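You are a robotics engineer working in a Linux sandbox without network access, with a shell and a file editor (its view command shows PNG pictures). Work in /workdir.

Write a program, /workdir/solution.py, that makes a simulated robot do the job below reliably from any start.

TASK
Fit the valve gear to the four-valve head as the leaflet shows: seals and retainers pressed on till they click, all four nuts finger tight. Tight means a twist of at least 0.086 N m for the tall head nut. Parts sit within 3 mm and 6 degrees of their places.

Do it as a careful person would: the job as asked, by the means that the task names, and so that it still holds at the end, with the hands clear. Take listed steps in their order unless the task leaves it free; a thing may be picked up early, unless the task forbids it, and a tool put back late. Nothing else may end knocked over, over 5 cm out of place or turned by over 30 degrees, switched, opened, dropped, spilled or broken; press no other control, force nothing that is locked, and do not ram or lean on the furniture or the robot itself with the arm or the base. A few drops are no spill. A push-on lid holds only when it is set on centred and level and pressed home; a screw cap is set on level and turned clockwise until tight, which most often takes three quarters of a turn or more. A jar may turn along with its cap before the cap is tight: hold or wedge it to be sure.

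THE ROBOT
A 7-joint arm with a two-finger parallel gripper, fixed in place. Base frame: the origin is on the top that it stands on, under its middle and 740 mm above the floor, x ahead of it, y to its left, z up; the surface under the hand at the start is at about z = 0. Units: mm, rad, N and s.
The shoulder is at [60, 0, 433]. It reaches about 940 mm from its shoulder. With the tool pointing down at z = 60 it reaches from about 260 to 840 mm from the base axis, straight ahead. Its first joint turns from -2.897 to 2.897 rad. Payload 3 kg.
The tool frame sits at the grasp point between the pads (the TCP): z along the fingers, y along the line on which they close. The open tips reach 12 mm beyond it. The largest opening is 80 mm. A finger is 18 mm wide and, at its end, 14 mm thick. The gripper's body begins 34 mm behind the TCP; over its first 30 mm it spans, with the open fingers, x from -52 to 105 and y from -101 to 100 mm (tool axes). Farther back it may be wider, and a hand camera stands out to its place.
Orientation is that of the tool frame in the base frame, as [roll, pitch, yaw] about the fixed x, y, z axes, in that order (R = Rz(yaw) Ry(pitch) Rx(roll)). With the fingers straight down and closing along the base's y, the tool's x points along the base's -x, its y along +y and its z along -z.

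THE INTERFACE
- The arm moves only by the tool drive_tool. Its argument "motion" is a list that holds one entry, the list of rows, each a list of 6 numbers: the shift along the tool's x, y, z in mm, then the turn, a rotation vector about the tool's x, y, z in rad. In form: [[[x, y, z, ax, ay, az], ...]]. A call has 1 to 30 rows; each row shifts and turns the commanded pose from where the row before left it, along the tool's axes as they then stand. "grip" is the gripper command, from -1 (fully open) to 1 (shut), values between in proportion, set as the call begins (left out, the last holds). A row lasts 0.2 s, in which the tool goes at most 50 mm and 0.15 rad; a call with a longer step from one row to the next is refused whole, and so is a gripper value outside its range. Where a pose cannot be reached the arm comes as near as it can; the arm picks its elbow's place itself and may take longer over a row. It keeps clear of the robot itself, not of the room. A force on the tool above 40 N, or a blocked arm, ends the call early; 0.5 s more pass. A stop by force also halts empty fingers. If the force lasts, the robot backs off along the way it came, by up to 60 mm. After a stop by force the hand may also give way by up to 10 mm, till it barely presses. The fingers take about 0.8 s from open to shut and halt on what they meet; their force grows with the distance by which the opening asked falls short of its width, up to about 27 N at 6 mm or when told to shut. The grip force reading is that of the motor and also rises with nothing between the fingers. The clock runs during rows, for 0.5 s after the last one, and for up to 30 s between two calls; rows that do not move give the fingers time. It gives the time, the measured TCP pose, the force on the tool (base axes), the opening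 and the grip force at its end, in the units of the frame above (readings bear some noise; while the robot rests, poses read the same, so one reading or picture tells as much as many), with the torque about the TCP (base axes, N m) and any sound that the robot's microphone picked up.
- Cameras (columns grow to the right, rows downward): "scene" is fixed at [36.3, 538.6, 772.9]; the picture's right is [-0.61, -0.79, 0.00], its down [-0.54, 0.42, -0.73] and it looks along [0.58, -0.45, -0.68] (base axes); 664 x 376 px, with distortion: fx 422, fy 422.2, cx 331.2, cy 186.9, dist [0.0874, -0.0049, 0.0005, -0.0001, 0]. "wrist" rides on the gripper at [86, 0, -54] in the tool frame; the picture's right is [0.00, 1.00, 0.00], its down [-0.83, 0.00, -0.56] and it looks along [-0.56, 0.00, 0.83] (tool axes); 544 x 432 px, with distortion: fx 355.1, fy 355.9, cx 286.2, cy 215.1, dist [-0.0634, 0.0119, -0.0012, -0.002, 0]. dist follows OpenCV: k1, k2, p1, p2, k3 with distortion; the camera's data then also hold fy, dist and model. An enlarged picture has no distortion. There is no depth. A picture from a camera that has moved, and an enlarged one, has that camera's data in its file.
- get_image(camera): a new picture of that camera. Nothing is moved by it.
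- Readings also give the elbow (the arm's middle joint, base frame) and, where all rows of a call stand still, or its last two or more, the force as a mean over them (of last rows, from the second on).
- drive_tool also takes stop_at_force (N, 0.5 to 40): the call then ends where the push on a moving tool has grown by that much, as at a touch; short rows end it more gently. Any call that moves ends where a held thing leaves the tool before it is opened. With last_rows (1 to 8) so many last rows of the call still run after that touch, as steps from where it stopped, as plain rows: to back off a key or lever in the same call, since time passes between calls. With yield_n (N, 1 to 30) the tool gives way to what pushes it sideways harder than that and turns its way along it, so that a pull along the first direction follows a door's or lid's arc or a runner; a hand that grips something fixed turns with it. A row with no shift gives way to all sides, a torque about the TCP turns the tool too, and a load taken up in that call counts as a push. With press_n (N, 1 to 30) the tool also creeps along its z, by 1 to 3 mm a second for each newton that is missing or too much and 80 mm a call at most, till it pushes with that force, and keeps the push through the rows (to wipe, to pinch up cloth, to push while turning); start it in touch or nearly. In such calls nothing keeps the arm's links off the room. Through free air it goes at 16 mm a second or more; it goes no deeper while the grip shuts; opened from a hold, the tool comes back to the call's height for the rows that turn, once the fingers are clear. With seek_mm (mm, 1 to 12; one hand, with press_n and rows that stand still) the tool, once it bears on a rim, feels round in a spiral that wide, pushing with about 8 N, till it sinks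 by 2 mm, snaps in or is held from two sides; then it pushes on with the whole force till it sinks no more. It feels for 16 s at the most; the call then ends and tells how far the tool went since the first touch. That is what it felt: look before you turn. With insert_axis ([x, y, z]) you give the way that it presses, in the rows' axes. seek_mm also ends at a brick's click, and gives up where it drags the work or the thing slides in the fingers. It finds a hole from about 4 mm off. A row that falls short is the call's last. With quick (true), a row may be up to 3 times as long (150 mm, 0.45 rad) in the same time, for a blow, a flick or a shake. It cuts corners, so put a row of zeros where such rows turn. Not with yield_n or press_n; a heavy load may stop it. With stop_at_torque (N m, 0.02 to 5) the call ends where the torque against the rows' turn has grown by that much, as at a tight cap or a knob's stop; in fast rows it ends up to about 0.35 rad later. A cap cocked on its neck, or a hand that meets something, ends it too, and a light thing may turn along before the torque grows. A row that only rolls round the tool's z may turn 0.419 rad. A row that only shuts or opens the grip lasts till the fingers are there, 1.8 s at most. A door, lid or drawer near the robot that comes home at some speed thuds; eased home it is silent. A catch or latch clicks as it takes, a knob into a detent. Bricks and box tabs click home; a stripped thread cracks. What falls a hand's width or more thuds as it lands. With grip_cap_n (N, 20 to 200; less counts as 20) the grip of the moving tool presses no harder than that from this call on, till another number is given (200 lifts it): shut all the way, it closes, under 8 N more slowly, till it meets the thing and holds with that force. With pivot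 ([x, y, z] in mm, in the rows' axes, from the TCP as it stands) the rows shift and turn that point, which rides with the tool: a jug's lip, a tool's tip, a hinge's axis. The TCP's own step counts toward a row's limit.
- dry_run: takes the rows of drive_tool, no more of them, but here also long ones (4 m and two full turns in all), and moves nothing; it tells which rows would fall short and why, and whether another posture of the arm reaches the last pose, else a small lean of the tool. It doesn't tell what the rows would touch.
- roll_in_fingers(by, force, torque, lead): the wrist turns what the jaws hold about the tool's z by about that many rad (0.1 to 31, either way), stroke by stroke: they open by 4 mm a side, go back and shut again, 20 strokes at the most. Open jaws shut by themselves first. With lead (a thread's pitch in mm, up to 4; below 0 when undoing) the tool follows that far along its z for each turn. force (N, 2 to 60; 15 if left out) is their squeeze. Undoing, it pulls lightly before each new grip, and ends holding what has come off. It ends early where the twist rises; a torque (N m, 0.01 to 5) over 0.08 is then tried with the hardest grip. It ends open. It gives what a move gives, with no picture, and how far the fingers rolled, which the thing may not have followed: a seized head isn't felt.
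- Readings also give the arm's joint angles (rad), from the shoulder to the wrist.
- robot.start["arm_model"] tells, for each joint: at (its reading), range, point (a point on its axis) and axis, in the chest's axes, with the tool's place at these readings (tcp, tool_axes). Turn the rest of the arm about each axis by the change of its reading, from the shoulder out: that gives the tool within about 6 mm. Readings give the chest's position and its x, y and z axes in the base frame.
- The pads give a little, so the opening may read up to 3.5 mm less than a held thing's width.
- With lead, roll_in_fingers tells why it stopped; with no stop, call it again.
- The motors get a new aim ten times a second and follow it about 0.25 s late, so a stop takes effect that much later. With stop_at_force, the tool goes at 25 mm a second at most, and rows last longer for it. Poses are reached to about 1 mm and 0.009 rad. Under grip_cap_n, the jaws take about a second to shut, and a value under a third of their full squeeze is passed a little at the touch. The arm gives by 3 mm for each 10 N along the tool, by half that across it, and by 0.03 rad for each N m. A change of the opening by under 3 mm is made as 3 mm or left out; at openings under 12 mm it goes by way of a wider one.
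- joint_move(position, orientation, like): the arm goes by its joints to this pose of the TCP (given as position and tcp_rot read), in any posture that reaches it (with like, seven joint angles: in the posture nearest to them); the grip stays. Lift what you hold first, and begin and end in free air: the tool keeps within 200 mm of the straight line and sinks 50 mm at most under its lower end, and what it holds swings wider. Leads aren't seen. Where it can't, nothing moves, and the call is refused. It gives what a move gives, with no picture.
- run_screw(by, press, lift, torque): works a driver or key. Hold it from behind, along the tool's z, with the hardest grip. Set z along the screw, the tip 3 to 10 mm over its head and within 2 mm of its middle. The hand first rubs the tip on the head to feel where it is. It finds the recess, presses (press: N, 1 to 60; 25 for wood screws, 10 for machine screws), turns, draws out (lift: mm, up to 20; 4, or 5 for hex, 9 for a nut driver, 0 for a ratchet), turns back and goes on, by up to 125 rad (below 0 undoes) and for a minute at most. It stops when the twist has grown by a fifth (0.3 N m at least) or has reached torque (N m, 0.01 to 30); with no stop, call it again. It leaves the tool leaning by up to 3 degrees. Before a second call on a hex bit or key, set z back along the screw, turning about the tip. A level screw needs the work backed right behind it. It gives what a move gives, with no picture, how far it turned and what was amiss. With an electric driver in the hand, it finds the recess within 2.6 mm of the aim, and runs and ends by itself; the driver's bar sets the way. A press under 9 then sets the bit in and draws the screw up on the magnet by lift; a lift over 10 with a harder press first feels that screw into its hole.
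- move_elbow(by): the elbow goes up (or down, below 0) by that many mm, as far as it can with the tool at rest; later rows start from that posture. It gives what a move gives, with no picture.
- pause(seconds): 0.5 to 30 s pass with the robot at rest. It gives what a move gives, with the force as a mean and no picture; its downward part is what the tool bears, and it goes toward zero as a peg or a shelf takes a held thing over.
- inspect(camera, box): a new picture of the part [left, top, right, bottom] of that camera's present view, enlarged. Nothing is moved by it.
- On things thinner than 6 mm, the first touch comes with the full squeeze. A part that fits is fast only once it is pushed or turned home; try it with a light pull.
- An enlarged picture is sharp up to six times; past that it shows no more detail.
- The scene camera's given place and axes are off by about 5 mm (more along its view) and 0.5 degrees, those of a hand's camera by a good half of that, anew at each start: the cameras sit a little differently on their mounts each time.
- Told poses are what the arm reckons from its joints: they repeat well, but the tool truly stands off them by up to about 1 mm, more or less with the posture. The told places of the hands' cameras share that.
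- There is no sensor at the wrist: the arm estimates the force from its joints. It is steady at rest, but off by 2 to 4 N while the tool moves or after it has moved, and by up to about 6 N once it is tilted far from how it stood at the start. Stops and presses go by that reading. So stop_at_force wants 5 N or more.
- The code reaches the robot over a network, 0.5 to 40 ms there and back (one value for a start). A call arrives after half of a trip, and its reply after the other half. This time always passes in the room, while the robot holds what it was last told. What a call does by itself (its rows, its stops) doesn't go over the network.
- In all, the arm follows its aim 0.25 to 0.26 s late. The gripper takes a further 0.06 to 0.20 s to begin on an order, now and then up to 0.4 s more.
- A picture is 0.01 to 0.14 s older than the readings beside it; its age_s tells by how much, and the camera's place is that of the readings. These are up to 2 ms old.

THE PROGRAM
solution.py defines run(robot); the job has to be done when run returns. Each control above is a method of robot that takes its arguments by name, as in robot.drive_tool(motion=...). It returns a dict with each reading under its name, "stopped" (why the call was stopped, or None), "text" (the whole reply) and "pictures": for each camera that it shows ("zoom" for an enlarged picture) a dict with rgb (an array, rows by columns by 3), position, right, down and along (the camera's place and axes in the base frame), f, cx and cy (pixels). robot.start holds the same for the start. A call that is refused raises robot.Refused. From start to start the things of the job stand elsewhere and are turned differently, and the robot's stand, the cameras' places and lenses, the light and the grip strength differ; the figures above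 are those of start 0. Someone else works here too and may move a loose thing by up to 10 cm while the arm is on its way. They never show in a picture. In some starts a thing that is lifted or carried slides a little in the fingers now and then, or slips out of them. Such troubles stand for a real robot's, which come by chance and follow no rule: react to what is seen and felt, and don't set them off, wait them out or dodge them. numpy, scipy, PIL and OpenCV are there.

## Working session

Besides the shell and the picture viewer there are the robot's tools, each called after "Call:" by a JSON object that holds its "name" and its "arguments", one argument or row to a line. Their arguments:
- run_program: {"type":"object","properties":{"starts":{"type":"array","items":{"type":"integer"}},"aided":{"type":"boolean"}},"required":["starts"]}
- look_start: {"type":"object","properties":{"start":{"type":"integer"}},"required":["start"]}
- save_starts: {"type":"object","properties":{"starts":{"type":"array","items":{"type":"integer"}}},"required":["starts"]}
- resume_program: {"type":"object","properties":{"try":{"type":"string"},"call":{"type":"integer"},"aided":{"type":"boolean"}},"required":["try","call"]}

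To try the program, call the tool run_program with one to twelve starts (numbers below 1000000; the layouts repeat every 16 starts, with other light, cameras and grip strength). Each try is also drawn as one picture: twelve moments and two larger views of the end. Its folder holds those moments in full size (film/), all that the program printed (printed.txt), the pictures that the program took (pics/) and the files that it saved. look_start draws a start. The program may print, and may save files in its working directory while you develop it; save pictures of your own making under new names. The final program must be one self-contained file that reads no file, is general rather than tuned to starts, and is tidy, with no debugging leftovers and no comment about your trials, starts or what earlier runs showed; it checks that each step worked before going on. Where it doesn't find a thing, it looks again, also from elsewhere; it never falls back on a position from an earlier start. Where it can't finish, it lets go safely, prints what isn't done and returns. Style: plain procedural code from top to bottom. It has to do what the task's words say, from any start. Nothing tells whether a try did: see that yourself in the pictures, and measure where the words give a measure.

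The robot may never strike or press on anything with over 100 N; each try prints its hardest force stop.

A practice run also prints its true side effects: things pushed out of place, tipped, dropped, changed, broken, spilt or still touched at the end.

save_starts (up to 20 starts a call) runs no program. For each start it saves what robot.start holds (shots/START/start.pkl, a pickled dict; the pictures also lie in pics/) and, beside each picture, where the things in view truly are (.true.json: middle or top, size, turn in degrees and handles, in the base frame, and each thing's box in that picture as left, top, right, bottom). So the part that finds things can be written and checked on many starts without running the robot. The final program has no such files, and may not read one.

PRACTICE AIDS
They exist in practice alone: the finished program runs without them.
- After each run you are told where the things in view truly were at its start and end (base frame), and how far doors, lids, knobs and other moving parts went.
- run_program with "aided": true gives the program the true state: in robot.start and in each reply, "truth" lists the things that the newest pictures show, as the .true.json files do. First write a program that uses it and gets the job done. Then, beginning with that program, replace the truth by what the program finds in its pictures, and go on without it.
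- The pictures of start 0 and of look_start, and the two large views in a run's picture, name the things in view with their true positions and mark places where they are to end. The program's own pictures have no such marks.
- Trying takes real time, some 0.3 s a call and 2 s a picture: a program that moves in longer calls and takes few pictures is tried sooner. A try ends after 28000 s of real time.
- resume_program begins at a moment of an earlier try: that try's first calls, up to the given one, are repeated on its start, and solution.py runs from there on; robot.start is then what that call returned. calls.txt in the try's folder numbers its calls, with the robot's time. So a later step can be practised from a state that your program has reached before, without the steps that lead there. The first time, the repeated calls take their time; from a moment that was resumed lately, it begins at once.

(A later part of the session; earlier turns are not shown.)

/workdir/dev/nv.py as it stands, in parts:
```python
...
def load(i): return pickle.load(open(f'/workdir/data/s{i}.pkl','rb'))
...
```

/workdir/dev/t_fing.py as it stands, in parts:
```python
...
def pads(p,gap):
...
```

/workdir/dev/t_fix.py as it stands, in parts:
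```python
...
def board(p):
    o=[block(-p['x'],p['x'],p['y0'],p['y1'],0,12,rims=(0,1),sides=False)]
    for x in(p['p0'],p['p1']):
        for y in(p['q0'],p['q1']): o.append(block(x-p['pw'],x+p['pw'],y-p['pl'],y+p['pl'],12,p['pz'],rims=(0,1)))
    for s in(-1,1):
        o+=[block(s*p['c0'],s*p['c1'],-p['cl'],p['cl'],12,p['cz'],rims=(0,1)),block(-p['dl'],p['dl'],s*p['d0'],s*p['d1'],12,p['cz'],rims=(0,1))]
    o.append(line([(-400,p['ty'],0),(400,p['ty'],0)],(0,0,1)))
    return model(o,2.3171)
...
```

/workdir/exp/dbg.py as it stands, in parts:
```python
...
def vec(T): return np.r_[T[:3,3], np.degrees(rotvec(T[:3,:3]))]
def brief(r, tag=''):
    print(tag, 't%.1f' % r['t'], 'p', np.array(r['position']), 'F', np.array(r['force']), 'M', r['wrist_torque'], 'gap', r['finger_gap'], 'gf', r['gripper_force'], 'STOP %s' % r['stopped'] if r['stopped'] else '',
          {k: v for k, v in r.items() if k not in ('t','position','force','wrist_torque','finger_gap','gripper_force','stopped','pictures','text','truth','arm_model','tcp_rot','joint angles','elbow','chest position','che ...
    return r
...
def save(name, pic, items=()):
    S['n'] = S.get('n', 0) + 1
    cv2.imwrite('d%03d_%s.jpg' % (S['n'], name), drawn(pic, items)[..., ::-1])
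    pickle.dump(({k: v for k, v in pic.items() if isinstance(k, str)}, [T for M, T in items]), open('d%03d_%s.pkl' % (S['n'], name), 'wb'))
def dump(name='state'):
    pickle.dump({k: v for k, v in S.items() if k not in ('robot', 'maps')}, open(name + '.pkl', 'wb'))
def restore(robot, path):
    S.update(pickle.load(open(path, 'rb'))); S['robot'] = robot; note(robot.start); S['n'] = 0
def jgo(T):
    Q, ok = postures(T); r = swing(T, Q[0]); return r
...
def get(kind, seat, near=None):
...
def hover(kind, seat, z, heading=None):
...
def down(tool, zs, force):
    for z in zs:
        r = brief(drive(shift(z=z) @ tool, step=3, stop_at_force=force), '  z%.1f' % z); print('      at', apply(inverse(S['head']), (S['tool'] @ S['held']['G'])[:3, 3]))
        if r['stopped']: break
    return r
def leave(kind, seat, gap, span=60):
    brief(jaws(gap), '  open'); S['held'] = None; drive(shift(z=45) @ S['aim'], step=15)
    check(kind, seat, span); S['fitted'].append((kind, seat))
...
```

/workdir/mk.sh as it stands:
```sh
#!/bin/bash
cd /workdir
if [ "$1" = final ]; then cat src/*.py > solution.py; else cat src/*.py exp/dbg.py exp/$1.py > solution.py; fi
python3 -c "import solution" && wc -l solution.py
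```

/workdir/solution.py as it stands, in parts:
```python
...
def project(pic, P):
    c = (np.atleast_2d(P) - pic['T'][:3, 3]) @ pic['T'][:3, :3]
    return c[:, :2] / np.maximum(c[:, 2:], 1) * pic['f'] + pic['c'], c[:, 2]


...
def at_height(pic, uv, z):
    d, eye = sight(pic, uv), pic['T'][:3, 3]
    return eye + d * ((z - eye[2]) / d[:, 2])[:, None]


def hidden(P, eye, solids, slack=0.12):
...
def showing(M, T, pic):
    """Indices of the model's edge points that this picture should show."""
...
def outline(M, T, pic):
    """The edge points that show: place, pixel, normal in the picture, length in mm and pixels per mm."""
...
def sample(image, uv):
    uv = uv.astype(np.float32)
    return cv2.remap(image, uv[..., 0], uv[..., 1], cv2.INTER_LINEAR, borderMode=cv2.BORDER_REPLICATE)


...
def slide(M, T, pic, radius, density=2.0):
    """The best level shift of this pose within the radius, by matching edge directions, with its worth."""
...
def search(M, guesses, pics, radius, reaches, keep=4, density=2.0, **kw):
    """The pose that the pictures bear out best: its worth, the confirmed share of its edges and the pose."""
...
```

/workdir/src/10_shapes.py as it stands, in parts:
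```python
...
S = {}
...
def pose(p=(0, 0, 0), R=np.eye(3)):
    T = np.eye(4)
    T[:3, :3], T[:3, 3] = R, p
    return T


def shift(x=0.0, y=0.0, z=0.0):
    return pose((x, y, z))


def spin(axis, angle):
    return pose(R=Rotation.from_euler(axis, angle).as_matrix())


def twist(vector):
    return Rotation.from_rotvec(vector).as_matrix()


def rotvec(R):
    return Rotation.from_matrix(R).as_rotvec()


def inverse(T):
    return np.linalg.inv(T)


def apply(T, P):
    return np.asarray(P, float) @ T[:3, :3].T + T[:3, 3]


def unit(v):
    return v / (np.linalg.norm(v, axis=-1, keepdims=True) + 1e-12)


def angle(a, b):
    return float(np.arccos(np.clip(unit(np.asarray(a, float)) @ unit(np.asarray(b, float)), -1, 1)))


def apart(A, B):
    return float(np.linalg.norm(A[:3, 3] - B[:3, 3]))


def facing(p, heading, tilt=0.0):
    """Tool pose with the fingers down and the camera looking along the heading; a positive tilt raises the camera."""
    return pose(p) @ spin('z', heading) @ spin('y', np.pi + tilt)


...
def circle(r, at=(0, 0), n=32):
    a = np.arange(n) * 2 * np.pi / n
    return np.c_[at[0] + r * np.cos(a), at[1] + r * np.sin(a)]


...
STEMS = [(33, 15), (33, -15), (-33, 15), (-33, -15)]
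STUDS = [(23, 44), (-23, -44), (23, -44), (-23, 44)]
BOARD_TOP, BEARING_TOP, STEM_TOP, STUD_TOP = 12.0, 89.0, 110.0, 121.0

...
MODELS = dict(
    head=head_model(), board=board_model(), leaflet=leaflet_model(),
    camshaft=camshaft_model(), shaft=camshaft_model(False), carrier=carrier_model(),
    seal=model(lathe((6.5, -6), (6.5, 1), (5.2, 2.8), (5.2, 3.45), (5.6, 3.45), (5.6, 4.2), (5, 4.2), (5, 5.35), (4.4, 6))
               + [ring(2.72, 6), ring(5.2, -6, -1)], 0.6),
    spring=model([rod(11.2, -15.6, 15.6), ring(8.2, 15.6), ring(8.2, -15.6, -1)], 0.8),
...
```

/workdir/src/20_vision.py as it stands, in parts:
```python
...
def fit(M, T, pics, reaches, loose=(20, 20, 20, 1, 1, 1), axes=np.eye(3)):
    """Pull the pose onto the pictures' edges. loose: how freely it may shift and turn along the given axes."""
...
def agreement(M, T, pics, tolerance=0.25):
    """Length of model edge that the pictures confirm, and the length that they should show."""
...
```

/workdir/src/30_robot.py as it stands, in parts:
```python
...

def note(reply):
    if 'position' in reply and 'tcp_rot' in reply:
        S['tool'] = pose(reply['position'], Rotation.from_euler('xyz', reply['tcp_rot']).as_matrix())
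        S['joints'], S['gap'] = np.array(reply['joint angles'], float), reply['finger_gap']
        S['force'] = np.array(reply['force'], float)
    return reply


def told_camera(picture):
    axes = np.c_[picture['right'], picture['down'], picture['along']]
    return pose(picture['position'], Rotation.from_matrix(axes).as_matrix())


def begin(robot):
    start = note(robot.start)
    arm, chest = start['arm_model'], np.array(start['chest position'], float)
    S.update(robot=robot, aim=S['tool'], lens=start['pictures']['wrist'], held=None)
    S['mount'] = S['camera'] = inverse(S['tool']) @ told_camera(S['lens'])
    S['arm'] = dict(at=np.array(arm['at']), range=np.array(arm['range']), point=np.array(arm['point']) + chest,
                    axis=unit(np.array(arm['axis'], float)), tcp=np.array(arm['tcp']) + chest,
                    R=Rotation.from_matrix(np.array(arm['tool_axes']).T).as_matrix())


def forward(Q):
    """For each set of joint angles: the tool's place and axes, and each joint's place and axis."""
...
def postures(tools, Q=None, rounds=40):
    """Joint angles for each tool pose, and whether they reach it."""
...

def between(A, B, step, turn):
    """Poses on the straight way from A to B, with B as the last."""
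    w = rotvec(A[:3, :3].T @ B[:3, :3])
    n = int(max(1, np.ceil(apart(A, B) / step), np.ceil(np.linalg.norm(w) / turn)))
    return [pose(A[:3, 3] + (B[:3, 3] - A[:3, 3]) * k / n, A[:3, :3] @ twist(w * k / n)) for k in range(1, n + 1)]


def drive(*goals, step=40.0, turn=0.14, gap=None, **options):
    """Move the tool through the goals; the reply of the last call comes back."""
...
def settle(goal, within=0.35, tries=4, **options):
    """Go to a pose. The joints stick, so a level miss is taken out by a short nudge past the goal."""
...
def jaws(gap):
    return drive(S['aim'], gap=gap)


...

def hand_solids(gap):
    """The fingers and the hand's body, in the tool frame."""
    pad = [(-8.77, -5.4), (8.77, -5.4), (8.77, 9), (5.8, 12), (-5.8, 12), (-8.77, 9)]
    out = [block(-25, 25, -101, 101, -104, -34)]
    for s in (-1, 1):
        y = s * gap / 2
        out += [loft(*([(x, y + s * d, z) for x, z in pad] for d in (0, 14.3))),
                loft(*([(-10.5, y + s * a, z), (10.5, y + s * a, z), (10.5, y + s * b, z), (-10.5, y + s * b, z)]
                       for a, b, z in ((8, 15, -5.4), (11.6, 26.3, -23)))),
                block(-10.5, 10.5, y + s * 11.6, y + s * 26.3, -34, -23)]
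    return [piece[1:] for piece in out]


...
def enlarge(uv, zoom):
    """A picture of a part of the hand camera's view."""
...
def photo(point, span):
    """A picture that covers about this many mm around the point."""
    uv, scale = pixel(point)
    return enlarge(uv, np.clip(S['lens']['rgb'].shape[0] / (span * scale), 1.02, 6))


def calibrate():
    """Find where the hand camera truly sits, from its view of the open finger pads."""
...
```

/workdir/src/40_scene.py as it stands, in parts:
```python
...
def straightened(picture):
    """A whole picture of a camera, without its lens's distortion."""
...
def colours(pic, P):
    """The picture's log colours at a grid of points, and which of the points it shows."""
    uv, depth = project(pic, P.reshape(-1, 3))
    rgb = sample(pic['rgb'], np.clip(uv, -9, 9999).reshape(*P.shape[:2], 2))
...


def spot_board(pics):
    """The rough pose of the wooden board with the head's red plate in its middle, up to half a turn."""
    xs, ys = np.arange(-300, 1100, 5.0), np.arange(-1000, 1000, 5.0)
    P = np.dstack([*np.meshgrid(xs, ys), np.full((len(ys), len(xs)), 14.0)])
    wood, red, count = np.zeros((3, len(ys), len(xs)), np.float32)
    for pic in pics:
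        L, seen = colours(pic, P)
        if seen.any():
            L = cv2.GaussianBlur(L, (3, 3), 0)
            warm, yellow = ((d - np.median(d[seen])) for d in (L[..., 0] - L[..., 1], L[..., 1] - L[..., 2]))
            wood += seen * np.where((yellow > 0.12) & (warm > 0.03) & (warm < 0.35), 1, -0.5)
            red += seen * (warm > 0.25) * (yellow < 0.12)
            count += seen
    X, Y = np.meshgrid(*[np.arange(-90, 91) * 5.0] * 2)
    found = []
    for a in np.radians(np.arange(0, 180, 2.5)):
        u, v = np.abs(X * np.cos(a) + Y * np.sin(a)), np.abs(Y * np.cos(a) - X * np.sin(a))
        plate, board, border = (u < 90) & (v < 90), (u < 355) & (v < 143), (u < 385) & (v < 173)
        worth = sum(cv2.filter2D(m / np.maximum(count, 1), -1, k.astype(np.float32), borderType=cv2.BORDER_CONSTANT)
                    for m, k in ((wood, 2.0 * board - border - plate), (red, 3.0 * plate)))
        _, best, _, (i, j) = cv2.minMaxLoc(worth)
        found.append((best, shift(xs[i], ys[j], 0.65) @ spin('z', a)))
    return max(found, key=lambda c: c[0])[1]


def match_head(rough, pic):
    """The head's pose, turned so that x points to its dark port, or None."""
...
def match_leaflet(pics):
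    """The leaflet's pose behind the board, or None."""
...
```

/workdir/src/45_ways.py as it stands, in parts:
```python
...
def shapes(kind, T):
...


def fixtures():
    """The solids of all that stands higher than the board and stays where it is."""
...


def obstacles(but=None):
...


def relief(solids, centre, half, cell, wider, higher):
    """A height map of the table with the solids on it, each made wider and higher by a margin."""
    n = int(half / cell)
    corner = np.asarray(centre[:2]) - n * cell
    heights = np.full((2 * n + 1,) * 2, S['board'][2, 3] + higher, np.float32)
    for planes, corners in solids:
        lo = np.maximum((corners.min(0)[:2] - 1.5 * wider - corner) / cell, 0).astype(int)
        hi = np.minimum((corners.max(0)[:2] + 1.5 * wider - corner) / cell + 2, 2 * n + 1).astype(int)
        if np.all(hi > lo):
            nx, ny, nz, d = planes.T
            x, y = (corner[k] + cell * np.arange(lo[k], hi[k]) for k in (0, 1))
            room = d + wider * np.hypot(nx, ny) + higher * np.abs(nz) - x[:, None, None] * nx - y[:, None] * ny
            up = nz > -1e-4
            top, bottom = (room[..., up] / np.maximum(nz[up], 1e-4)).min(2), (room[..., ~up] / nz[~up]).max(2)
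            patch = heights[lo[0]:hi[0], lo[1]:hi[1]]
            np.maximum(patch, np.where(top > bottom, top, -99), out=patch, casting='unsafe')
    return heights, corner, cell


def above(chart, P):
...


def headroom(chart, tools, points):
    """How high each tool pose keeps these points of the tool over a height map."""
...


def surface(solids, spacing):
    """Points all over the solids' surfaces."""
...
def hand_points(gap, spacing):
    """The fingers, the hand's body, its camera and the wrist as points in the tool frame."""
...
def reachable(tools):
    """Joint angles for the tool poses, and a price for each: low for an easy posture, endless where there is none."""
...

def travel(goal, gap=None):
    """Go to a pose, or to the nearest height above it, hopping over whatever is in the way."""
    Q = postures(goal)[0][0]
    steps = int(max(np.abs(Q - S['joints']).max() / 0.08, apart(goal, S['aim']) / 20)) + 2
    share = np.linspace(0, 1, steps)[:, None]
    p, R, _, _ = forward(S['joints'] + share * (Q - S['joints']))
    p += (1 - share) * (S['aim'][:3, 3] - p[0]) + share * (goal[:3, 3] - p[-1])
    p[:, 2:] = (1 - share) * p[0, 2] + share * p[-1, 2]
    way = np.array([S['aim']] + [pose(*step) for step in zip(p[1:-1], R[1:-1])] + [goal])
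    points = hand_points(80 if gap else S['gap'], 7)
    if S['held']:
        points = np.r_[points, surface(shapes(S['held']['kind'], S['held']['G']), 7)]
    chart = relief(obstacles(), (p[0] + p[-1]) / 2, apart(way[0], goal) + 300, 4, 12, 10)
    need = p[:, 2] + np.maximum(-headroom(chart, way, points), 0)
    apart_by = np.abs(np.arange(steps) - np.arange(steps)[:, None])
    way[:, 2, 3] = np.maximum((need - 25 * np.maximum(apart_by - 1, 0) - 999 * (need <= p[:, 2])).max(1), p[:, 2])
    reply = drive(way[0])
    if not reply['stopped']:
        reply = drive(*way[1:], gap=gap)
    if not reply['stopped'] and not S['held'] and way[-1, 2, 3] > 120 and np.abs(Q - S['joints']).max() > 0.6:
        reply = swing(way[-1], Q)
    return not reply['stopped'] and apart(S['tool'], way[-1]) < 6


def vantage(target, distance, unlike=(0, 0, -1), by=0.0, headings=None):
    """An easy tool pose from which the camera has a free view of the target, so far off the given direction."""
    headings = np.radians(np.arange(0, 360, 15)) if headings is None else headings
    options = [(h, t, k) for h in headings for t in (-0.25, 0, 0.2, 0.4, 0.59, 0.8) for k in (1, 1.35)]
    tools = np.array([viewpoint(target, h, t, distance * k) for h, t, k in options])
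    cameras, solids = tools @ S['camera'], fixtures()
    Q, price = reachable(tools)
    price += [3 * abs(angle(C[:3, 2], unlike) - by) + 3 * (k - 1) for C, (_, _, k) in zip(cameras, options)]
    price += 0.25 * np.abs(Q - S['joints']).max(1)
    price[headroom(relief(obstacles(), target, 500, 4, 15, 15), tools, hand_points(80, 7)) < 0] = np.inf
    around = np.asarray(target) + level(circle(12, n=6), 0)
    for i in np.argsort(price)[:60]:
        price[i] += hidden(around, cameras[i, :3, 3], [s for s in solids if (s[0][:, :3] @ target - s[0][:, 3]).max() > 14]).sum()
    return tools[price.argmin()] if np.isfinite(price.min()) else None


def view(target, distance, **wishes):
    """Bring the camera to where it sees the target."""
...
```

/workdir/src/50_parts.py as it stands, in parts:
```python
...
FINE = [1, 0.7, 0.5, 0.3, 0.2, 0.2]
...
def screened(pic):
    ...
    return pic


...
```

```bash
cd /workdir && cut -c1-330 runs/025_start0/printed.txt | sed -n '/inhand nut/,$p' | head -24
```

```text
inhand nut [-0.16  0.   11.46] -> [ 0.58  0.07 12.07] [ 0.34  0.25 -0.16] 0.91
  z10.0 t611.0 p [516.7 -34.3 143.4] F [ 0.8 -0.5  0.3] M [0.18, 0.24, -0.13] gap 12.4 gf 26.8  
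      at [ 23.26  43.28 130.69]
  z8.0 t611.7 p [517.  -34.2 141.7] F [1.2 0.1 0.8] M [0.13, 0.14, -0.25] gap 12.4 gf 26.5  
      at [ 22.96  43.18 128.99]
  z6.0 t612.7 p [516.9 -34.1 140.7] F [ 0.7 -0.5  0.3] M [0.18, 0.06, -0.25] gap 12.4 gf 26.6 STOP stopped in row 1: the force on the tool changed by as much as was asked; the commanded pose now lies on the row's line, as far along as the tool got {'stopped in row 1': "the force on the tool changed by as much as was asked; the c
      at [ 23.06  43.08 127.99]
    tips [ 23.07  43.66 128.06] closing 5.2 q7 1.04
roll 1.5 t625.6 p [516.9 -33.8 139.9] F [-1.6  0.2 -0.2] M [-0.04, -0.2, -0.07] gap 21.8 gf 0.1  {'fingers rolled': 1.501, 'strokes': 2}
    tips [ 23.09  43.33 127.26] closing 159.0 q7 1.429
  check 0.92 [ 23.05  43.82 127.4    0.03  -0.01   8.96]
roll 1.5 t640.3 p [516.9 -34.  139.5] F [0.5 0.  0.2] M [0.21, 0.11, -0.09] gap 24.4 gf 0.1  {'fingers rolled': 1.501, 'strokes': 2}
    tips [ 23.14  43.6  126.86] closing 159.0 q7 1.443
  check 0.63 [ 23.04  43.9  126.96  -0.07   0.02  -4.34]
roll 1.1 t648.1 p [516.6 -34.  139.1] F [ 1.8 -0.1  1.4] M [0.15, 0.28, -0.05] gap 21.8 gf 0.0  {'fingers rolled': 1.047, 'strokes': 1}
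    tips [ 23.36  43.54 126.46] closing 125.2 q7 1.932
  check 0.55 [ 22.99  43.88 126.68  -0.09   0.    -2.58]
roll 2.1 t681.4 p [521.7 -33.2 142.1] F [-0.5  0.5 -0.7] M [0.12, 0.07, -0.18] gap 0.0 gf 6.9 STOP the grip shut on nothing {'fingers rolled': 1.047, 'strokes': 1}
    tips [ 18.24  42.77 129.46] closing 65.1 q7 0.213
  check 0.45 [ 23.01  44.   139.36   0.04   0.     0.05]
roll 2.1 t685.3 p [516.5 -36.7 142.7] F [ 0.9 -0.9 -1.1] M [0.32, 0.19, -0.16] gap 0.0 gf 6.7 STOP the jaws are shut, and hold nothing {'fingers rolled': 0.0, 'strokes': 0}
    tips [ 23.48  46.29 130.06] closing 5.3 q7 1.07
  check 0.48 [ 22.99  44.01 138.3    0.01   0.    -0.33]
```

```bash
cd /workdir
cat > exp/e11.py <<'E'
def carrier():
    kind = 'carrier'; seat = shift(z=89)
    way = get(kind, seat, (275, -40))
    tool = hover(kind, seat, 55)
    settle(shift(z=35) @ tool); down(tool, (16,), 10); settle(shift(z=14) @ tool);  down(tool, (3, -3, -7), 30)
    leave(kind, seat, 25, 140)
def run(robot):
    restore(robot, '/workdir/runs/018_start0/state.pkl'); S['aim'] = S['tool']
    carrier()
    kind = 'nut'; at = STUDS[0]; seat = shift(*at, 120); a = np.arctan2(*S['head'][1::-1, 0])
    def state():
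        h = np.degrees(np.arctan2(-S['tool'][0, 1], S['tool'][1, 1]) - a) % 360
        print('    tips', apply(inverse(S['head']), apply(S['tool'], (0, 0, 12))), 'closing', round((h + 90) % 180, 1), 'q7', S['joints'][6])
    def height():
        T0 = S['head'] @ seat; pic = screened(photo(T0[:3, 3] + (0, 0, 6), 40)); best = []
        for dz in range(-1, 10, 1):
            for w in (0, 15, 30, 45):
                T = fit(MODELS[kind], T0 @ shift(z=dz) @ spin('z', np.radians(w)), [pic], FINE[1:], (.3, .3, 2, .005, .005, .2), T0[:3, :3]); best.append((np.divide(*agreement(MODELS[kind], T, [pic])), T))
        f, T = max(best, key=lambda c: c[0]); print('  height', round(f, 2), vec(inverse(S['head']) @ T)); save('chk_' + kind, pic, [(MODELS[kind], T)]); return (inverse(S['head']) @ T)[2, 3]
    way = get(kind, seat, (345, -71))
    tool = hover(kind, seat, 35, np.radians(78))
    settle(shift(z=12) @ tool); down(tool, (7,), 10); state()
    base = S['aim']; z = 128
    for k in range(40):
        r = drive(base, base @ spin('z', np.pi / 3), turn=0.36, gap=0)
        r2 = drive(S['aim'], base, turn=0.36, gap=19)
        print(k, r['t'], r['wrist_torque'], r['force'], r['finger_gap'], r['stopped'], r.get('heard'), r2['t'], r2['finger_gap'], r2['stopped'])
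        if base[2, 3] > 135.5: base = shift(z=-0.3) @ base
        if k % 3 == 2:
            z = height()
            if z < 121.2: break
    for k in range(8):
        r = note(robot.roll_in_fingers(by=1.04, force=15, torque=0.12, lead=1.5)); brief(r, 'roll'); state(); S['aim'] = S['tool']
        drive(base, turn=0.3); height()
        if r['stopped'] or r['fingers rolled'] < 1: break
    r = note(robot.roll_in_fingers(by=1.04, force=15, torque=0.2, lead=1.5)); brief(r, 'roll'); state(); S['aim'] = S['tool']
    drive(base, turn=0.3); height(); jaws(0)
    for k in range(10):
        brief(drive(base @ spin('z', 0.1 * k + 0.1)), 'over')
    jaws(19); drive(base); height(); drive(shift(z=50) @ base)
    dump()
E
./mk.sh e11
```

```text
1315 solution.py
```

Call:
{"name": "resume_program", "arguments": {
  "try": "020_start0",
  "call": 315
}}

```text
start 0: the program crashed; ended at 647 s after 169 calls; force stops 1, the hardest at 61 N; side effects: none; picture: runs/026_start0/film.png
truly, at the start (base frame, mm): valve spring middle [702.0, 180.0, 17.0], turned -33.0 degrees; valve spring middle [625.0, -116.0, 29.0], turned -119.0 degrees; valve spring middle [875.0, -5.0, 29.0], turned 36.0 degrees; valve spring middle [555.0, 153.0, 29.0], turned -93.0 degrees; camshaft middle [404.0, 48.0, 32.0], turned 172.0 degrees; hollow dowel middle [240.0, 52.0, 20.0], turned -64.0 degrees; hollow dowel middle [471.0, 123.0, 20.0], turned 87.0 degrees; rocker carrier middle [275.0, -40.0, 32.0], turned 180.0 degrees; stem seal middle [436.0, 132.0, 18.0], turned -91.0 degrees; spring retainer middle [783.0, -74.0, 18.0], turned 55.0 degrees; stem seal middle [567.0, -108.0, 18.0], turned 160.0 degrees; spring retainer middle [737.0, -110.0, 18.0], turned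 154.0 degrees; stem seal middle [877.0, -96.0, 18.0], turned -39.0 degrees; spring retainer middle [507.0, -115.0, 18.0], turned 158.0 degrees; stem seal middle [832.0, -115.0, 18.0], turned -5.0 degrees; spring retainer middle [796.0, 48.0, 18.0], turned -61.0 degrees
truly, at the end (base frame, mm): valve spring middle [702.0, 180.0, 17.0], turned -33.0 degrees; valve spring middle [625.0, -116.0, 29.0], turned -118.0 degrees; valve spring middle [507.0, -5.0, 84.0], turned 66.0 degrees; valve spring middle [555.0, 153.0, 29.0], turned -93.0 degrees; camshaft middle [540.0, 15.0, 90.0], turned -180.0 degrees; hollow dowel middle [517.0, -34.0, 92.0], turned 56.0 degrees; hollow dowel middle [563.0, 54.0, 94.0], turned 26.0 degrees; rocker carrier middle [760.0, 46.0, 32.0], turned 65.0 degrees; stem seal middle [436.0, 132.0, 18.0], turned -91.0 degrees; spring retainer middle [783.0, -74.0, 18.0], turned 55.0 degrees; stem seal middle [567.0, -108.0, 18.0], turned 160.0 degrees; spring retainer middle [737.0, -110.0, 18.0], turned 154.0 degrees; spring retainer middle [507.0, -115.0, 18.0], turned 158.0 degrees; stem seal middle [832.0, -115.0, 18.0], turned -5.0 degrees; spring retainer middle [811.0, 68.0, 18.0], turned -44.0 degrees; tall head nut middle [516.0, 149.0, 19.0], turned -157.0 degrees
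07, -0.09] gap 22.9 gf 0.0  
  miss [-0.56 -0.13 -0.69 -0.2   0.01 -0.06]
  shut t588.2 p [676.  -76.5  27.9] F [ 0.  -1.1  0.6] M [0.15, -0.07, 0.02] gap 13.9 gf 26.8  
  lift t589.3 p [675.7 -76.7  40.2] F [ 0.1 -0.3  0.3] M [0.11, 0.07, 0.05] gap 13.9 gf 27.0  
  cpu 3.5
  place [-164.59   40.42   22.24   -4.12   16.12   88.73]
  examine nut 0.05 [663.47 -88.57  20.65] [-11.85 -13.83   1.5 ] 180
LOST
  spot 0.97 [0.09 0.47] retainer 37 0.6 [805.11  62.86  18.64] 0
  spot 0.83 [-0.16 -0.31] nut 63 0.87 [718.57 -21.3   19.14] 90
  spot 0.57 [-0.04  0.3 ] retainer 84 0.85 [781.42 -73.17  18.64] 0
  examine nut 0.91 [719.34 -21.48  19.14] [ 0.77 -0.18 -0.  ] 90
  plan 5.96 width 14.5 tool z [-0.36 -0.61 -0.71] G [-2.  0.  9.] set -32.0
  hover 0.8 [ 0.23 -0.25  0.  ] 90
  down t618.5 p [726.9 -17.9  54. ] F [ 1.1 -1.1 -0.5] M [0.4, -0.05, -0.27] gap 22.6 gf 0.1 STOP stopped in row 3: the force on the tool changed by as much as was asked; the commanded pose now lies on the row's line, as far along as the tool got {'stopped in row 3': "the force on the tool changed by as much as was asked; the commanded pose now lies on the row's line, as far along as the tool got"}
  miss [ 17.61  -4.78 -20.59   0.3   -3.12  -0.91]
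  cpu 3.7
LOST
  spot 0.79 [-0.15 -0.31] nut 57 0.89 [718.87 -21.25  19.14] 90
  examine nut 0.93 [719.68 -21.88  19.14] [ 0.81 -0.63 -0.  ] 90
  plan 5.98 width 14.5 tool z [-0.36 -0.61 -0.71] G [-2. -0.  9.] set -32.0
  hover 0.83 [-0.24  0.26 -0.  ] 90
  down t641.4 p [726.4 -16.7  53.6] F [-1.  -0.6  6.1] M [0.57, -0.07, -0.01] gap 22.1 gf 0.1 STOP stopped in row 2: the force on the tool changed by as much as was asked; the commanded pose now lies on the row's line, as far along as the tool got {'stopped in row 2': "the force on the tool changed by as much as was asked; the commanded pose now lies on the row's line, as far along as the tool got"}
  miss [ 16.85  -3.46 -20.88   0.86  -2.49  -0.75]
  cpu 4.1
LOST
  spot 0.78 [-0.15 -0.3 ] nut 57 0.9 [718.88 -21.23  19.14] 90
Traceback (most recent call last):
  File "solution.py", line 1295, in run
    tool = hover(kind, seat, 35, np.radians(78))
  File "solution.py", line 1254, in hover
    G = S['held']['G']
        ~~~~~~~~~^^^^^
TypeError: 'NoneType' object is not subscriptable
```

```bash
cd /workdir && cut -c1-300 runs/026_start0/printed.txt | sed -n '/inhand nut/,$p' | head -80
```

```text
(no output)
```

```bash
cd /workdir && cut -c1-200 runs/026_start0/printed.txt | head -48
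```

```text
  examine carrier 0.83 [274.43 -39.46  11.77] [ 0.37 -0.36 -0.75] 0
  plan 4.75 width 55.4 tool z [-0.77  0.   -0.64] G [-26.05   0.    30.85] set 50.0
  hover 0.72 [ 0.55 -0.29  0.35] 0
  down t443.5 p [281.9 -39.3  52.3] F [ 1.  -0.2  1.4] M [0.34, -0.1, -0.07] gap 63.0 gf 0.0  
  miss [ 0.25  0.47 -0.31  0.19 -0.13  0.19]
  shut t444.9 p [282.  -39.3  52.3] F [ 0.9 -0.3  1.3] M [0.23, -0.06, -0.04] gap 55.9 gf 27.3  
  lift t446.0 p [282.3 -40.2  64.7] F [-0.1 -0.4 -1.9] M [0.25, -0.08, -0.07] gap 55.9 gf 27.3  
  cpu 3.0
  place [-194.13   -5.37   11.57    0.15    0.29   74.89]
  set t455.0 p [733.4   7.8  56.2] F [-0.1  0.  -1.8] M [0.13, -0.09, 0.04] gap 55.8 gf 27.0 STOP stopped in row 10: the force on the tool changed by as much as was asked; the commanded pose now lies 
  examine carrier 0.79 [735.17  15.12  11.78] [ 0.19  0.42 -4.26] 0
  plan 0.0 width 17.1 tool z [ 0.  0. -1.] G [ 0.  -0.  42.5] set None
  hover 0.58 [-0.4  -0.27  1.2 ] 1
  down t486.3 p [732.9  15.3  55.7] F [0.  0.2 0.6] M [0.0, -0.09, -0.12] gap 25.1 gf 0.0  
  miss [-1.53  0.11 -0.24  0.12  0.04  0.15]
  shut t487.2 p [733.   15.2  55.8] F [0.  0.1 2.1] M [0.03, -0.33, -0.11] gap 17.8 gf 27.0  
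  lift t488.4 p [733.4  14.8  68. ] F [-0.3 -0.4 -2. ] M [0.09, 0.08, -0.16] gap 17.8 gf 27.1  
  cpu 3.0
head [ 538.96    9.03    0.65    0.     -0.   -179.5 ] 0.6
inhand carrier [ 1.5  -0.03 42.74] -> [ 1.21  0.08 42.98] [-0.25  0.37 -0.09] 0.12
  z16.0 t494.6 p [539.   10.3 148.8] F [ 0.4 -0.2 -0.9] M [0.13, -0.04, 0.12] gap 0.0 gf 21.0  
      at [ -0.34  -0.36 105.17]
  z3.0 t496.7 p [538.9  10.2 136.3] F [-1.3 -0.8  0.3] M [0.25, -0.17, -0.03] gap 0.0 gf 20.4  
      at [-0.24 -0.27 92.67]
  z-3.0 t497.6 p [538.6  10.4 129.9] F [0.1 1.1 0.5] M [0.03, 0.08, -0.08] gap 0.0 gf 21.2  
      at [ 0.06 -0.47 86.27]
  z-7.0 t498.5 p [539.1  10.3 126. ] F [-0.2  1.6 -0.7] M [-0.05, 0.06, -0.1] gap 0.0 gf 20.8  
      at [-0.52 -0.36 82.37]
  open t499.6 p [539.1  10.3 125.9] F [-0.1  1.5 -0.6] M [-0.04, 0.06, -0.11] gap 25.1 gf 0.0  
  check 0.21 [ 0.13 -0.02 90.49 -0.    0.03 -0.65]
  examine nut 0.93 [344.99 -70.69  19.14] [ 0.59 -0.78 -0.  ] 90
  plan 8.57 width 14.5 tool z [-0.42 -0.02 -0.91] G [0. 0. 9.] set 25.0
  hover 0.77 [-0.21  0.38 -0.01] 90
  down t524.5 p [349.3 -70.7  28. ] F [ 0.6 -1.  -0.1] M [0.4, 0.24, 0.0] gap 22.6 gf 0.1  
  miss [-0.32 -0.12 -0.95  0.22  0.25  0.02]
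  shut t525.4 p [349.2 -70.7  28.1] F [-0.1 -0.4  0.8] M [0.34, 0.08, 0.07] gap 13.9 gf 26.6  
  lift t526.5 p [348.8 -71.1  39.4] F [-1.3  1.8  0.5] M [-0.21, -0.05, -0.21] gap 13.9 gf 26.9  
  cpu 3.6
  place [-150.81  -94.71   19.26  -52.2    90.86   89.93]
  set t533.4 p [689.3 110.1  29.4] F [0.1 0.5 0.1] M [-0.01, -0.13, -0.07] gap 13.9 gf 26.3  
  examine nut 0.84 [689.51 106.4   19.14] [ 0.24  0.73 -1.34] 90
  plan 8.35 width 16.0 tool z [-0.  0. -1.] G [-0.  0.  7.] set 0.0
  hover 0.82 [-1.18 -0.09  0.  ] 90
  down t556.9 p [687.9 106.9  26.8] F [-0.2 -0.2  0.5] M [0.15, -0.04, -0.04] gap 24.3 gf 0.1  
  miss [ 0.32  0.61 -0.66 -0.09  0.01 -0.14]
  shut t557.9 p [688.  106.9  26.8] F [-0.1  0.   0.7] M [0.14, -0.03, -0.06] gap 15.8 gf 26.4  
  lift t559.0 p [688.2 106.6  38.4] F [ 0.3 -0.5 -0.3] M [0.03, 0.05, -0.1] gap 15.8 gf 26.9  
  cpu 3.8
```

```bash
cd /workdir && cat > exp/e13.py <<'E'
def run(robot):
    begin(robot); rng = np.random.default_rng(1); S['gap'] = 80
    res = {}
    def miss(g): return S['tool'][:3, 3] - g[:3, 3]
    for k, (x, y, h, t) in enumerate([(730, 15, 90, 0), (540, 10, 200, 0), (350, 150, 0, 0), (680, 130, 100, 45), (800, 100, 170, 0), (450, 200, 270, -30), (600, 250, 45, 0), (540, 100, 90, 0)]):
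        g = facing((x, y, 330), np.radians(h), np.radians(t)); jgo(shift(z=30) @ g)
        for name in ('wait', 'offset', 'nudge', 'dither', 'half'):
            for rep in range(2):
                drive(pose(rng.normal(size=3) * (15, 15, 0) + (0, 0, 28)) @ g); drive(shift(z=20) @ g); drive(g, step=5)
                out = [miss(g)]
                if name == 'wait':
                    for i in range(2): drive(g, g, g); out.append(miss(g))
                if name in ('offset', 'half'):
                    for i in range(4):
                        if np.linalg.norm(miss(g)) > 0.3: drive(pose(-miss(g) * (1 if name == 'offset' else 0.6)) @ S['aim'])
                        out.append(miss(g))
                if name == 'nudge':
                    for i in range(4):
                        if np.linalg.norm(miss(g)) > 0.3:
                            n = pose(-miss(g) * 0.6 - unit(miss(g)) * (0.4 + 0.2 * i)) @ g; drive(n, n, g)
                        out.append(miss(g))
                if name == 'dither':
                    for i in range(2):
                        drive(*[pose(np.array([np.cos(j * 2.2), np.sin(j * 2.2), np.cos(j * 2.9)]) * (1.6 - 0.16 * j)) @ g for j in range(11)]); out.append(miss(g))
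                res.setdefault(name, []).append(out)
                if rep == 0 and name in ('offset', 'wait') and k < 3: print(k, name, np.round(out, 1).tolist())
    for name, r in res.items():
        r = np.array(r); lv = np.linalg.norm(r[..., :2], axis=2); v = np.abs(r[..., 2])
        print(name, 'level mean', lv.mean(0), 'max', lv.max(0), 'z mean', v.mean(0), 'max', v.max(0))
E
./mk.sh e13
```

```text
1303 solution.py
```

Call:
{"name": "run_program", "arguments": {
  "starts": [0]
}}

```text
start 0: the program ran to its end; ended at 535 s after 487 calls; force stops 0; side effects: none; picture: runs/027_start0/film.png
truly, at the start (base frame, mm): valve spring middle [702.0, 180.0, 17.0], turned -33.0 degrees; valve spring middle [625.0, -116.0, 29.0], turned -119.0 degrees; valve spring middle [875.0, -5.0, 29.0], turned 36.0 degrees; valve spring middle [555.0, 153.0, 29.0], turned -93.0 degrees; camshaft middle [404.0, 48.0, 32.0], turned 172.0 degrees; hollow dowel middle [240.0, 52.0, 20.0], turned -64.0 degrees; hollow dowel middle [471.0, 123.0, 20.0], turned 87.0 degrees; rocker carrier middle [275.0, -40.0, 32.0], turned 180.0 degrees; stem seal middle [436.0, 132.0, 18.0], turned -91.0 degrees; spring retainer middle [783.0, -74.0, 18.0], turned 55.0 degrees; stem seal middle [567.0, -108.0, 18.0], turned 160.0 degrees; spring retainer middle [737.0, -110.0, 18.0], turned 154.0 degrees; stem seal middle [877.0, -96.0, 18.0], turned -39.0 degrees; spring retainer middle [507.0, -115.0, 18.0], turned 158.0 degrees; stem seal middle [832.0, -115.0, 18.0], turned -5.0 degrees; spring retainer middle [796.0, 48.0, 18.0], turned -61.0 degrees
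truly, at the end (base frame, mm): valve spring middle [702.0, 180.0, 17.0], turned -33.0 degrees; valve spring middle [625.0, -116.0, 29.0], turned -119.0 degrees; valve spring middle [875.0, -5.0, 29.0], turned 36.0 degrees; valve spring middle [555.0, 153.0, 29.0], turned -93.0 degrees; camshaft middle [404.0, 48.0, 32.0], turned 172.0 degrees; hollow dowel middle [240.0, 52.0, 20.0], turned -64.0 degrees; hollow dowel middle [471.0, 123.0, 20.0], turned 87.0 degrees; rocker carrier middle [275.0, -40.0, 32.0], turned 180.0 degrees; stem seal middle [436.0, 132.0, 18.0], turned -91.0 degrees; spring retainer middle [783.0, -74.0, 18.0], turned 55.0 degrees; stem seal middle [567.0, -108.0, 18.0], turned 160.0 degrees; spring retainer middle [737.0, -110.0, 18.0], turned 154.0 degrees; stem seal middle [877.0, -96.0, 18.0], turned -39.0 degrees; spring retainer middle [507.0, -115.0, 18.0], turned 158.0 degrees; stem seal middle [832.0, -115.0, 18.0], turned -5.0 degrees; spring retainer middle [796.0, 48.0, 18.0], turned -61.0 degrees
0 wait [[-0.2, 0.3, -0.2], [-0.1, 0.3, 0.2], [-0.1, 0.3, 0.1]]
0 offset [[-0.2, -0.1, 0.4], [-0.2, 0.0, 0.4], [0.4, 0.8, -0.9], [0.4, -1.1, 0.8], [0.1, 0.6, -0.6]]
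1 wait [[0.1, 0.1, 0.6], [0.0, 0.1, 0.8], [0.0, 0.1, 0.8]]
1 offset [[0.6, -0.5, 0.6], [-0.5, 0.2, -0.3], [-0.5, 0.1, -0.2], [0.3, -0.5, 0.7], [0.3, 1.1, -0.8]]
2 wait [[0.3, 0.0, 0.6], [0.2, 0.1, 0.4], [0.2, 0.1, 0.4]]
2 offset [[0.0, -0.2, 0.3], [0.0, -0.2, 0.4], [0.2, -0.2, -0.8], [-0.8, 0.6, 0.4], [0.1, -0.2, 0.4]]
wait level mean [0.41 0.38 0.37] max [0.78 0.71 0.71] z mean [0.49 0.55 0.53] max [1.  0.8 0.9]
offset level mean [0.41 0.4  0.53 0.51 0.47] max [0.78 1.13 1.14 1.17 1.14] z mean [0.47 0.36 0.44 0.5  0.43] max [0.9 0.7 0.9 0.8 0.8]
nudge level mean [0.5  0.39 0.33 0.32 0.31] max [0.81 0.8  0.73 0.72 0.67] z mean [0.49 0.52 0.51 0.42 0.38] max [1.3 1.3 1.4 1.3 1.4]
dither level mean [0.51 0.57 0.66] max [0.95 1.3  1.3 ] z mean [0.66 0.63 0.69] max [2.1 2.1 2.1]
half level mean [0.73 0.53 0.5  0.44 0.38] max [1.46 1.03 1.17 1.1  0.82] z mean [0.8  0.41 0.41 0.38 0.33] max [2.3 1.  0.8 0.7 1. ]
```

```bash
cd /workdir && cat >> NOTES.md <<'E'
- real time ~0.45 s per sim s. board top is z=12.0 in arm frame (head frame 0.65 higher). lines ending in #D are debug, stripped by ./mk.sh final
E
cat > mk.sh <<'E'
#!/bin/bash
cd /workdir
if [ "$1" = final ]; then cat src/*.py | grep -v '#D$' > solution.py
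elif [ "$1" = debug ]; then cat src/*.py exp/dbg.py > solution.py
else cat src/*.py exp/dbg.py exp/$1.py > solution.py; fi
python3 -c "import solution" && wc -l solution.py
E
cp -r src /tmp/src_ctx3
python3 - <<'E'
p='/workdir/src/30_robot.py'; s=open(p).read()
a=s.index("def note(reply):"); b=s.index("def told_camera")
s=s[:a]+'''def note(reply):
    """Keep the readings of a reply, and notice if the held part is gone."""
    S['tool'] = pose(reply['position'], Rotation.from_euler('xyz', reply['tcp_rot']).as_matrix())
    S['joints'], S['gap'] = np.array(reply['joint angles'], float), reply['finger_gap']
    S['force'] = np.linalg.norm(reply['force'])
    S['clicked'] |= any(word in str(reply.get('heard')) for word in ('snap', 'click'))
    if reply['stopped'] or reply.get('heard'): brief(reply, '    !')  #D
    if S['held'] and S['gap'] < S['held']['empty']:
        S['lost'], S['held'] = (S['tool'] @ S['held']['G'])[:3, 3], None
        log('SLIP', 'since', round(reply['t'] - S['lifted'], 1), 'at', apply(inverse(S['head']), S['lost']))  #D
    S['t'] = reply['t']  #D
    return reply


'''+s[b:]
s=s.replace('''    start = note(robot.start)
''','''    S.update(robot=robot, held=None, lost=None, clicked=False, things=[], fitted=[], used=[])
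    start = note({'stopped': None, **robot.start})
''').replace("S.update(robot=robot, aim=S['tool'], lens=start['pictures']['wrist'], held=None)","S.update(aim=S['tool'], lens=start['pictures']['wrist'])")
a=s.index("def between("); b=s.index("def hand_solids")
s=s[:a]+'''def blend(A, B, share):
    return pose(A[:3, 3] + (B[:3, 3] - A[:3, 3]) * share, A[:3, :3] @ twist(rotvec(A[:3, :3].T @ B[:3, :3]) * share))


def drive(*goals, step=40.0, turn=0.14, gap=None, **options):
    """Move the tool straight through the goals. False if it was stopped."""
    way = [S['aim']]
    for goal in goals:
        start, n = way[-1], int(max(1, np.ceil(apart(way[-1], goal) / step), np.ceil(askew(way[-1], goal) / turn)))
        way += [blend(start, goal, k / n) for k in range(1, n + 1)]
    moves = [inverse(A) @ B for A, B in zip(way, way[1:])]
    rows = [[float(v) for v in (*D[:3, 3], *rotvec(D[:3, :3]))] for D in moves]
    if gap is not None:
        options['grip'] = float(1 - np.clip(gap, 0, 80) / 40)
    for i in range(0, len(rows), 30):
        why = note(S['robot'].drive_tool(motion=[rows[i:i + 30]], **options))['stopped']
        if why:
            break
    S['aim'] = way[-1]
    if why and "row's line" in why:
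        line = way[-1][:3, 3] - way[0][:3, 3]
        S['aim'] = blend(way[0], way[-1], (S['tool'] - way[0])[:3, 3] @ line / (line @ line + 1e-9))
    elif why or S['force'] < 4 and (apart(S['aim'], S['tool']) > 4 or askew(S['aim'], S['tool']) > 0.04):
        if not why: log('    resync', vec(inverse(S['aim']) @ S['tool']))  #D
        S['aim'] = S['tool']
    return not why


def settle(goal, **options):
    """Go to a pose exactly. The joints stick, so a miss is taken out by short nudges past the goal."""
    free = drive(goal, **options)
    for k in range(5):
        miss = (goal - S['tool'])[:3, 3]
        if not free or not 0.45 < np.linalg.norm(miss * (1, 1, 0.7)) < 4:
            break
        S['aim'] = blend(S['aim'], S['tool'], 0.25)
        nudge = pose(0.4 * miss + unit(miss) * (0.4 + 0.1 * k)) @ goal
        free = drive(nudge, nudge, goal)
    return free


def jaws(gap):
    return drive(S['aim'], gap=gap)


def rise(height, step=15):
    """Go straight up, if the tool is lower than this."""
    return S['aim'][2, 3] >= height or drive(pose((*S['aim'][:2, 3], height), S['aim'][:3, :3]), step=step)


def swing(goal, joints):
    """Go to a pose by the joints, into the given posture."""
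    orientation = Rotation.from_matrix(goal[:3, :3]).as_euler('xyz').tolist()
    try:
        why = note(S['robot'].joint_move(position=goal[:3, 3].tolist(), orientation=orientation, like=joints.tolist()))['stopped']
    except S['robot'].Refused:
        return False
    S['aim'] = S['tool'] if why else goal
    return not why


'''+s[b:]
open(p,'w').write(s)

p='/workdir/src/10_shapes.py'; s=open(p).read()
s=s.replace('''def facing(p''','''def askew(A, B):
    return float(np.linalg.norm(rotvec(A[:3, :3].T @ B[:3, :3])))


def bearing(T):
    return float(np.arctan2(T[1, 0], T[0, 0]))


def facing(p''')
s=s.replace("BOARD_TOP, BEARING_TOP, STEM_TOP, STUD_TOP = 12.0, 89.0, 110.0, 121.0","BOARD_TOP, HEAD_LIFT, BEARING_TOP, STEM_TOP, STUD_TOP = 12.0, 0.65, 89.0, 110.0, 121.0")
open(p,'w').write(s)

p='/workdir/src/40_scene.py'; s=open(p).read()
s=s.replace("shift(xs[i], ys[j], 0.65)","shift(xs[i], ys[j], HEAD_LIFT)")
open(p,'w').write(s)

p='/workdir/src/45_ways.py'; s=open(p).read()
s=s.replace("S['board'][2, 3] + higher, np.float32)","higher, np.float32)")
a=s.index("def travel("); b=s.index("def vantage")
s=s[:a]+'''def travel(goal, gap=None):
    """Go to a pose, or to the nearest height above it, hopping over whatever is in the way. A part is carried low."""
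    Q = postures(goal)[0][0]
    steps = int(max(np.abs(Q - S['joints']).max() / 0.08, apart(goal, S['aim']) / 20)) + 2
    share = np.linspace(0, 1, steps)[:, None]
    p, R, _, _ = forward(S['joints'] + share * (Q - S['joints']))
    p += (1 - share) * (S['aim'][:3, 3] - p[0]) + share * (goal[:3, 3] - p[-1])
    p[:, 2:] = (1 - share) * p[0, 2] + share * p[-1, 2]
    points, held = hand_points(80 if gap else S['gap'], 7), S['held']
    if held:
        points = np.r_[points, surface(shapes(held['kind'], held['G']), 7)]
        p[1:-1, 2] = min(p[0, 2], p[-1, 2])
    way = np.array([S['aim']] + [pose(*step) for step in zip(p[1:-1], R[1:-1])] + [goal])
    heights, corner, cell = relief(obstacles(), (p[0] + p[-1]) / 2, apart(way[0], goal) + 300, 4, 12, 10)
    need = p[:, 2] + np.maximum(-headroom((np.maximum(heights, 52), corner, cell), way, points), 0)
    steps_off = np.abs(np.arange(steps) - np.arange(steps)[:, None])
    way[:, 2, 3] = (need - 25 * np.maximum(steps_off - (need > p[:, 2]), 0)).max(1)
    if not (rise(way[0, 2, 3], 25) and drive(*way[1:], gap=gap)) or S['held'] is not held:
        return False
    short = apart(S['tool'], way[-1]) > 5 or askew(S['tool'], way[-1]) > 0.04
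    if short or not held and way[-1, 2, 3] > 120 and np.abs(Q - S['joints']).max() > 0.6:
        log('    swing', short, S['joints'], Q)  #D
        over = shift(z=max(250 - way[-1, 2, 3], 0) * short) @ way[-1]
        if not (rise(over[2, 3]) and swing(over, postures(over, Q)[0][0]) and drive(way[-1])):
            return False
    S['aim'] = blend(S['aim'], S['tool'], 0.25)
    return S['held'] is held and apart(S['tool'], way[-1]) < 5 and askew(S['tool'], way[-1]) < 0.04


'''+s[b:]
open(p,'w').write(s)
E
cat > src/50_parts.py <<'E'
# ---------------------------------------------------------------- finding the loose parts

COUNT = dict(seal=4, spring=4, retainer=4, camshaft=1, dowel=2, carrier=1, nut=4)
SMALL = dict(seal=(6, 6.5), spring=(17, 11.5), retainer=(6, 11), dowel=(8, 6), nut=(8, 6.5))  # half height, radius
TINTS = dict(seal=(-0.68, 0.08), spring=(-0.3, -0.52), retainer=(0.03, 0.4), nut=(-0.15, -0.28), dowel=(-0.08, -0.1))
SURE = dict(seal=0.55, spring=0.42, retainer=0.55, camshaft=0.45, dowel=0.55, carrier=0.5, nut=0.58)  # share of edges
FINE = [1, 0.7, 0.5, 0.3, 0.2, 0.2]


def cover(pic, solids, margin):
    """The mask of the picture that the solids take up, widened by so many pixels."""
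    mask = np.zeros(pic['rgb'].shape[:2], np.uint8)
    for _, corners in solids:
        uv, depth = project(pic, corners)
        if depth.min() > 5:
            cv2.fillConvexPoly(mask, cv2.convexHull(np.clip(uv, -9000, 9000).astype(np.int32)), 1)
    return cv2.dilate(mask, np.ones((2 * margin + 1,) * 2, np.uint8)) > 0


def on_table(point):
    x, y, _ = apply(inverse(S['board']), point)
    return abs(x) < 560 and -240 < y < 340


def ground(p):
    """The height of the table, the board or the head's plate under a point."""
    x, y, _ = apply(inverse(S['board']), p)
    on_plate, on_board = abs(x) < 87 and abs(y) < 79, abs(x) < 351 and -151 < y < 131
    return 21.5 + HEAD_LIFT if on_plate else BOARD_TOP if on_board else 0


def screened(pic, but=None):
    """The picture, with all that is known to block its view."""
    pic['screens'] += obstacles(but)
    return pic


def spots(pic, size, least):
    """Places at which something of about this radius stands out from the ground: how clearly, where, and its tint."""
    scale = pic['f'] / (pic['T'][2, 3] - BOARD_TOP)
    rgb = cv2.GaussianBlur(pic['rgb'], (0, 0), 0.8 * scale)
    L = np.log(rgb.astype(np.float32) + 8)
    d = L - np.log(cv2.medianBlur(rgb, 2 * int((14 + 1.5 * size) * scale) + 1).astype(np.float32) + 8)
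    odd = np.sqrt(4 * (np.diff(d) ** 2).sum(2) + d.mean(2) ** 2)
    odd[cover(pic, fixtures(), 2) | cover(pic, pic['screens'], int(12 * scale))] = 0
    strength, weight, mean = (cv2.GaussianBlur(a, (0, 0), size * scale / 2) for a in (odd, odd ** 2, L * odd[..., None] ** 2))
    peaks = np.argwhere((strength > least) & (strength == cv2.dilate(strength, np.ones((int(2 * size * scale) | 1,) * 2))))
    out = []
    for v, u in peaks:
        around = sample(strength, (circle(3 * size * scale) + (u, v))[None])[0]
        clear = strength[v, u] - 0.8 * np.minimum(around[:16], around[16:]).max()
        point = at_height(pic, (u, v), BOARD_TOP + size / 2)[0]
        if clear > least and on_table(point) and min(u, v, odd.shape[1] - u, odd.shape[0] - v) > 8:
            out.append((clear, point, -np.diff(mean[v, u] / weight[v, u] - S['wood'])))
    return out


def attitudes(kind):
    """Ways in which a part may stand, lie or lean, each with the height of its origin."""
    if kind == 'camshaft':
        return [(spin('z', a) @ spin('x', b), 17 + 40 * abs(b)) for a in np.arange(0, 6.28, 0.1309) for b in (-0.2, 0, 0.2)]
    if kind == 'carrier':
        return [(spin('z', a), 0) for a in np.arange(0, 3.14, 0.1122)]
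    half, radius = SMALL[kind]
    out = []
    for tilt in np.radians([0, 30, 60, 90] + [125, 155, 180] * (kind in ('seal', 'retainer', 'nut'))):
        count = max(int(21 * np.sin(tilt)), 3 if kind == 'nut' else 1)
        out += [(spin('z', 2 * np.pi * k / count + 0.35 * k * (count == 3)) @ spin('y', tilt) @ spin('z', np.pi / 6),
                 np.hypot(half * np.cos(tilt), radius * np.sin(tilt))) for k in range(count)]
    return out


def sighted(pic, point, height):
    """The point on the line of sight through the given one that is so high over the ground."""
    uv = project(pic, point)[0]
    return at_height(pic, uv, ground(at_height(pic, uv, BOARD_TOP + height)[0]) + height)[0]


def rested(kind, T, pics):
    """The pose squared up with the ground, if the part stands or lies flat on it."""
    half, radius = SMALL[kind]
    axis = T[:3, 2]
    flat = abs(axis[2]) < 0.7
    aim = unit(axis * (1, 1, 0)) if flat else np.array([0, 0, np.sign(axis[2])])
    if angle(axis, aim) > 0.25:
        return T
    height = radius if flat else half
    p = sighted(pics[0], T[:3, 3], height) if len(pics) == 1 else (*T[:2, 3], ground(T[:3, 3]) + height)
    R = twist(unit(np.cross(axis, aim)) * angle(axis, aim)) @ T[:3, :3]
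    if len(pics) > 1 and abs(p[2] - T[2, 3]) > 3:
        return T
    return fit(MODELS[kind], pose(p, R), pics, FINE, (2, 2, 0.05, 0.001, 0.001, 0.1))


def identify(kind, point, pics, radius):
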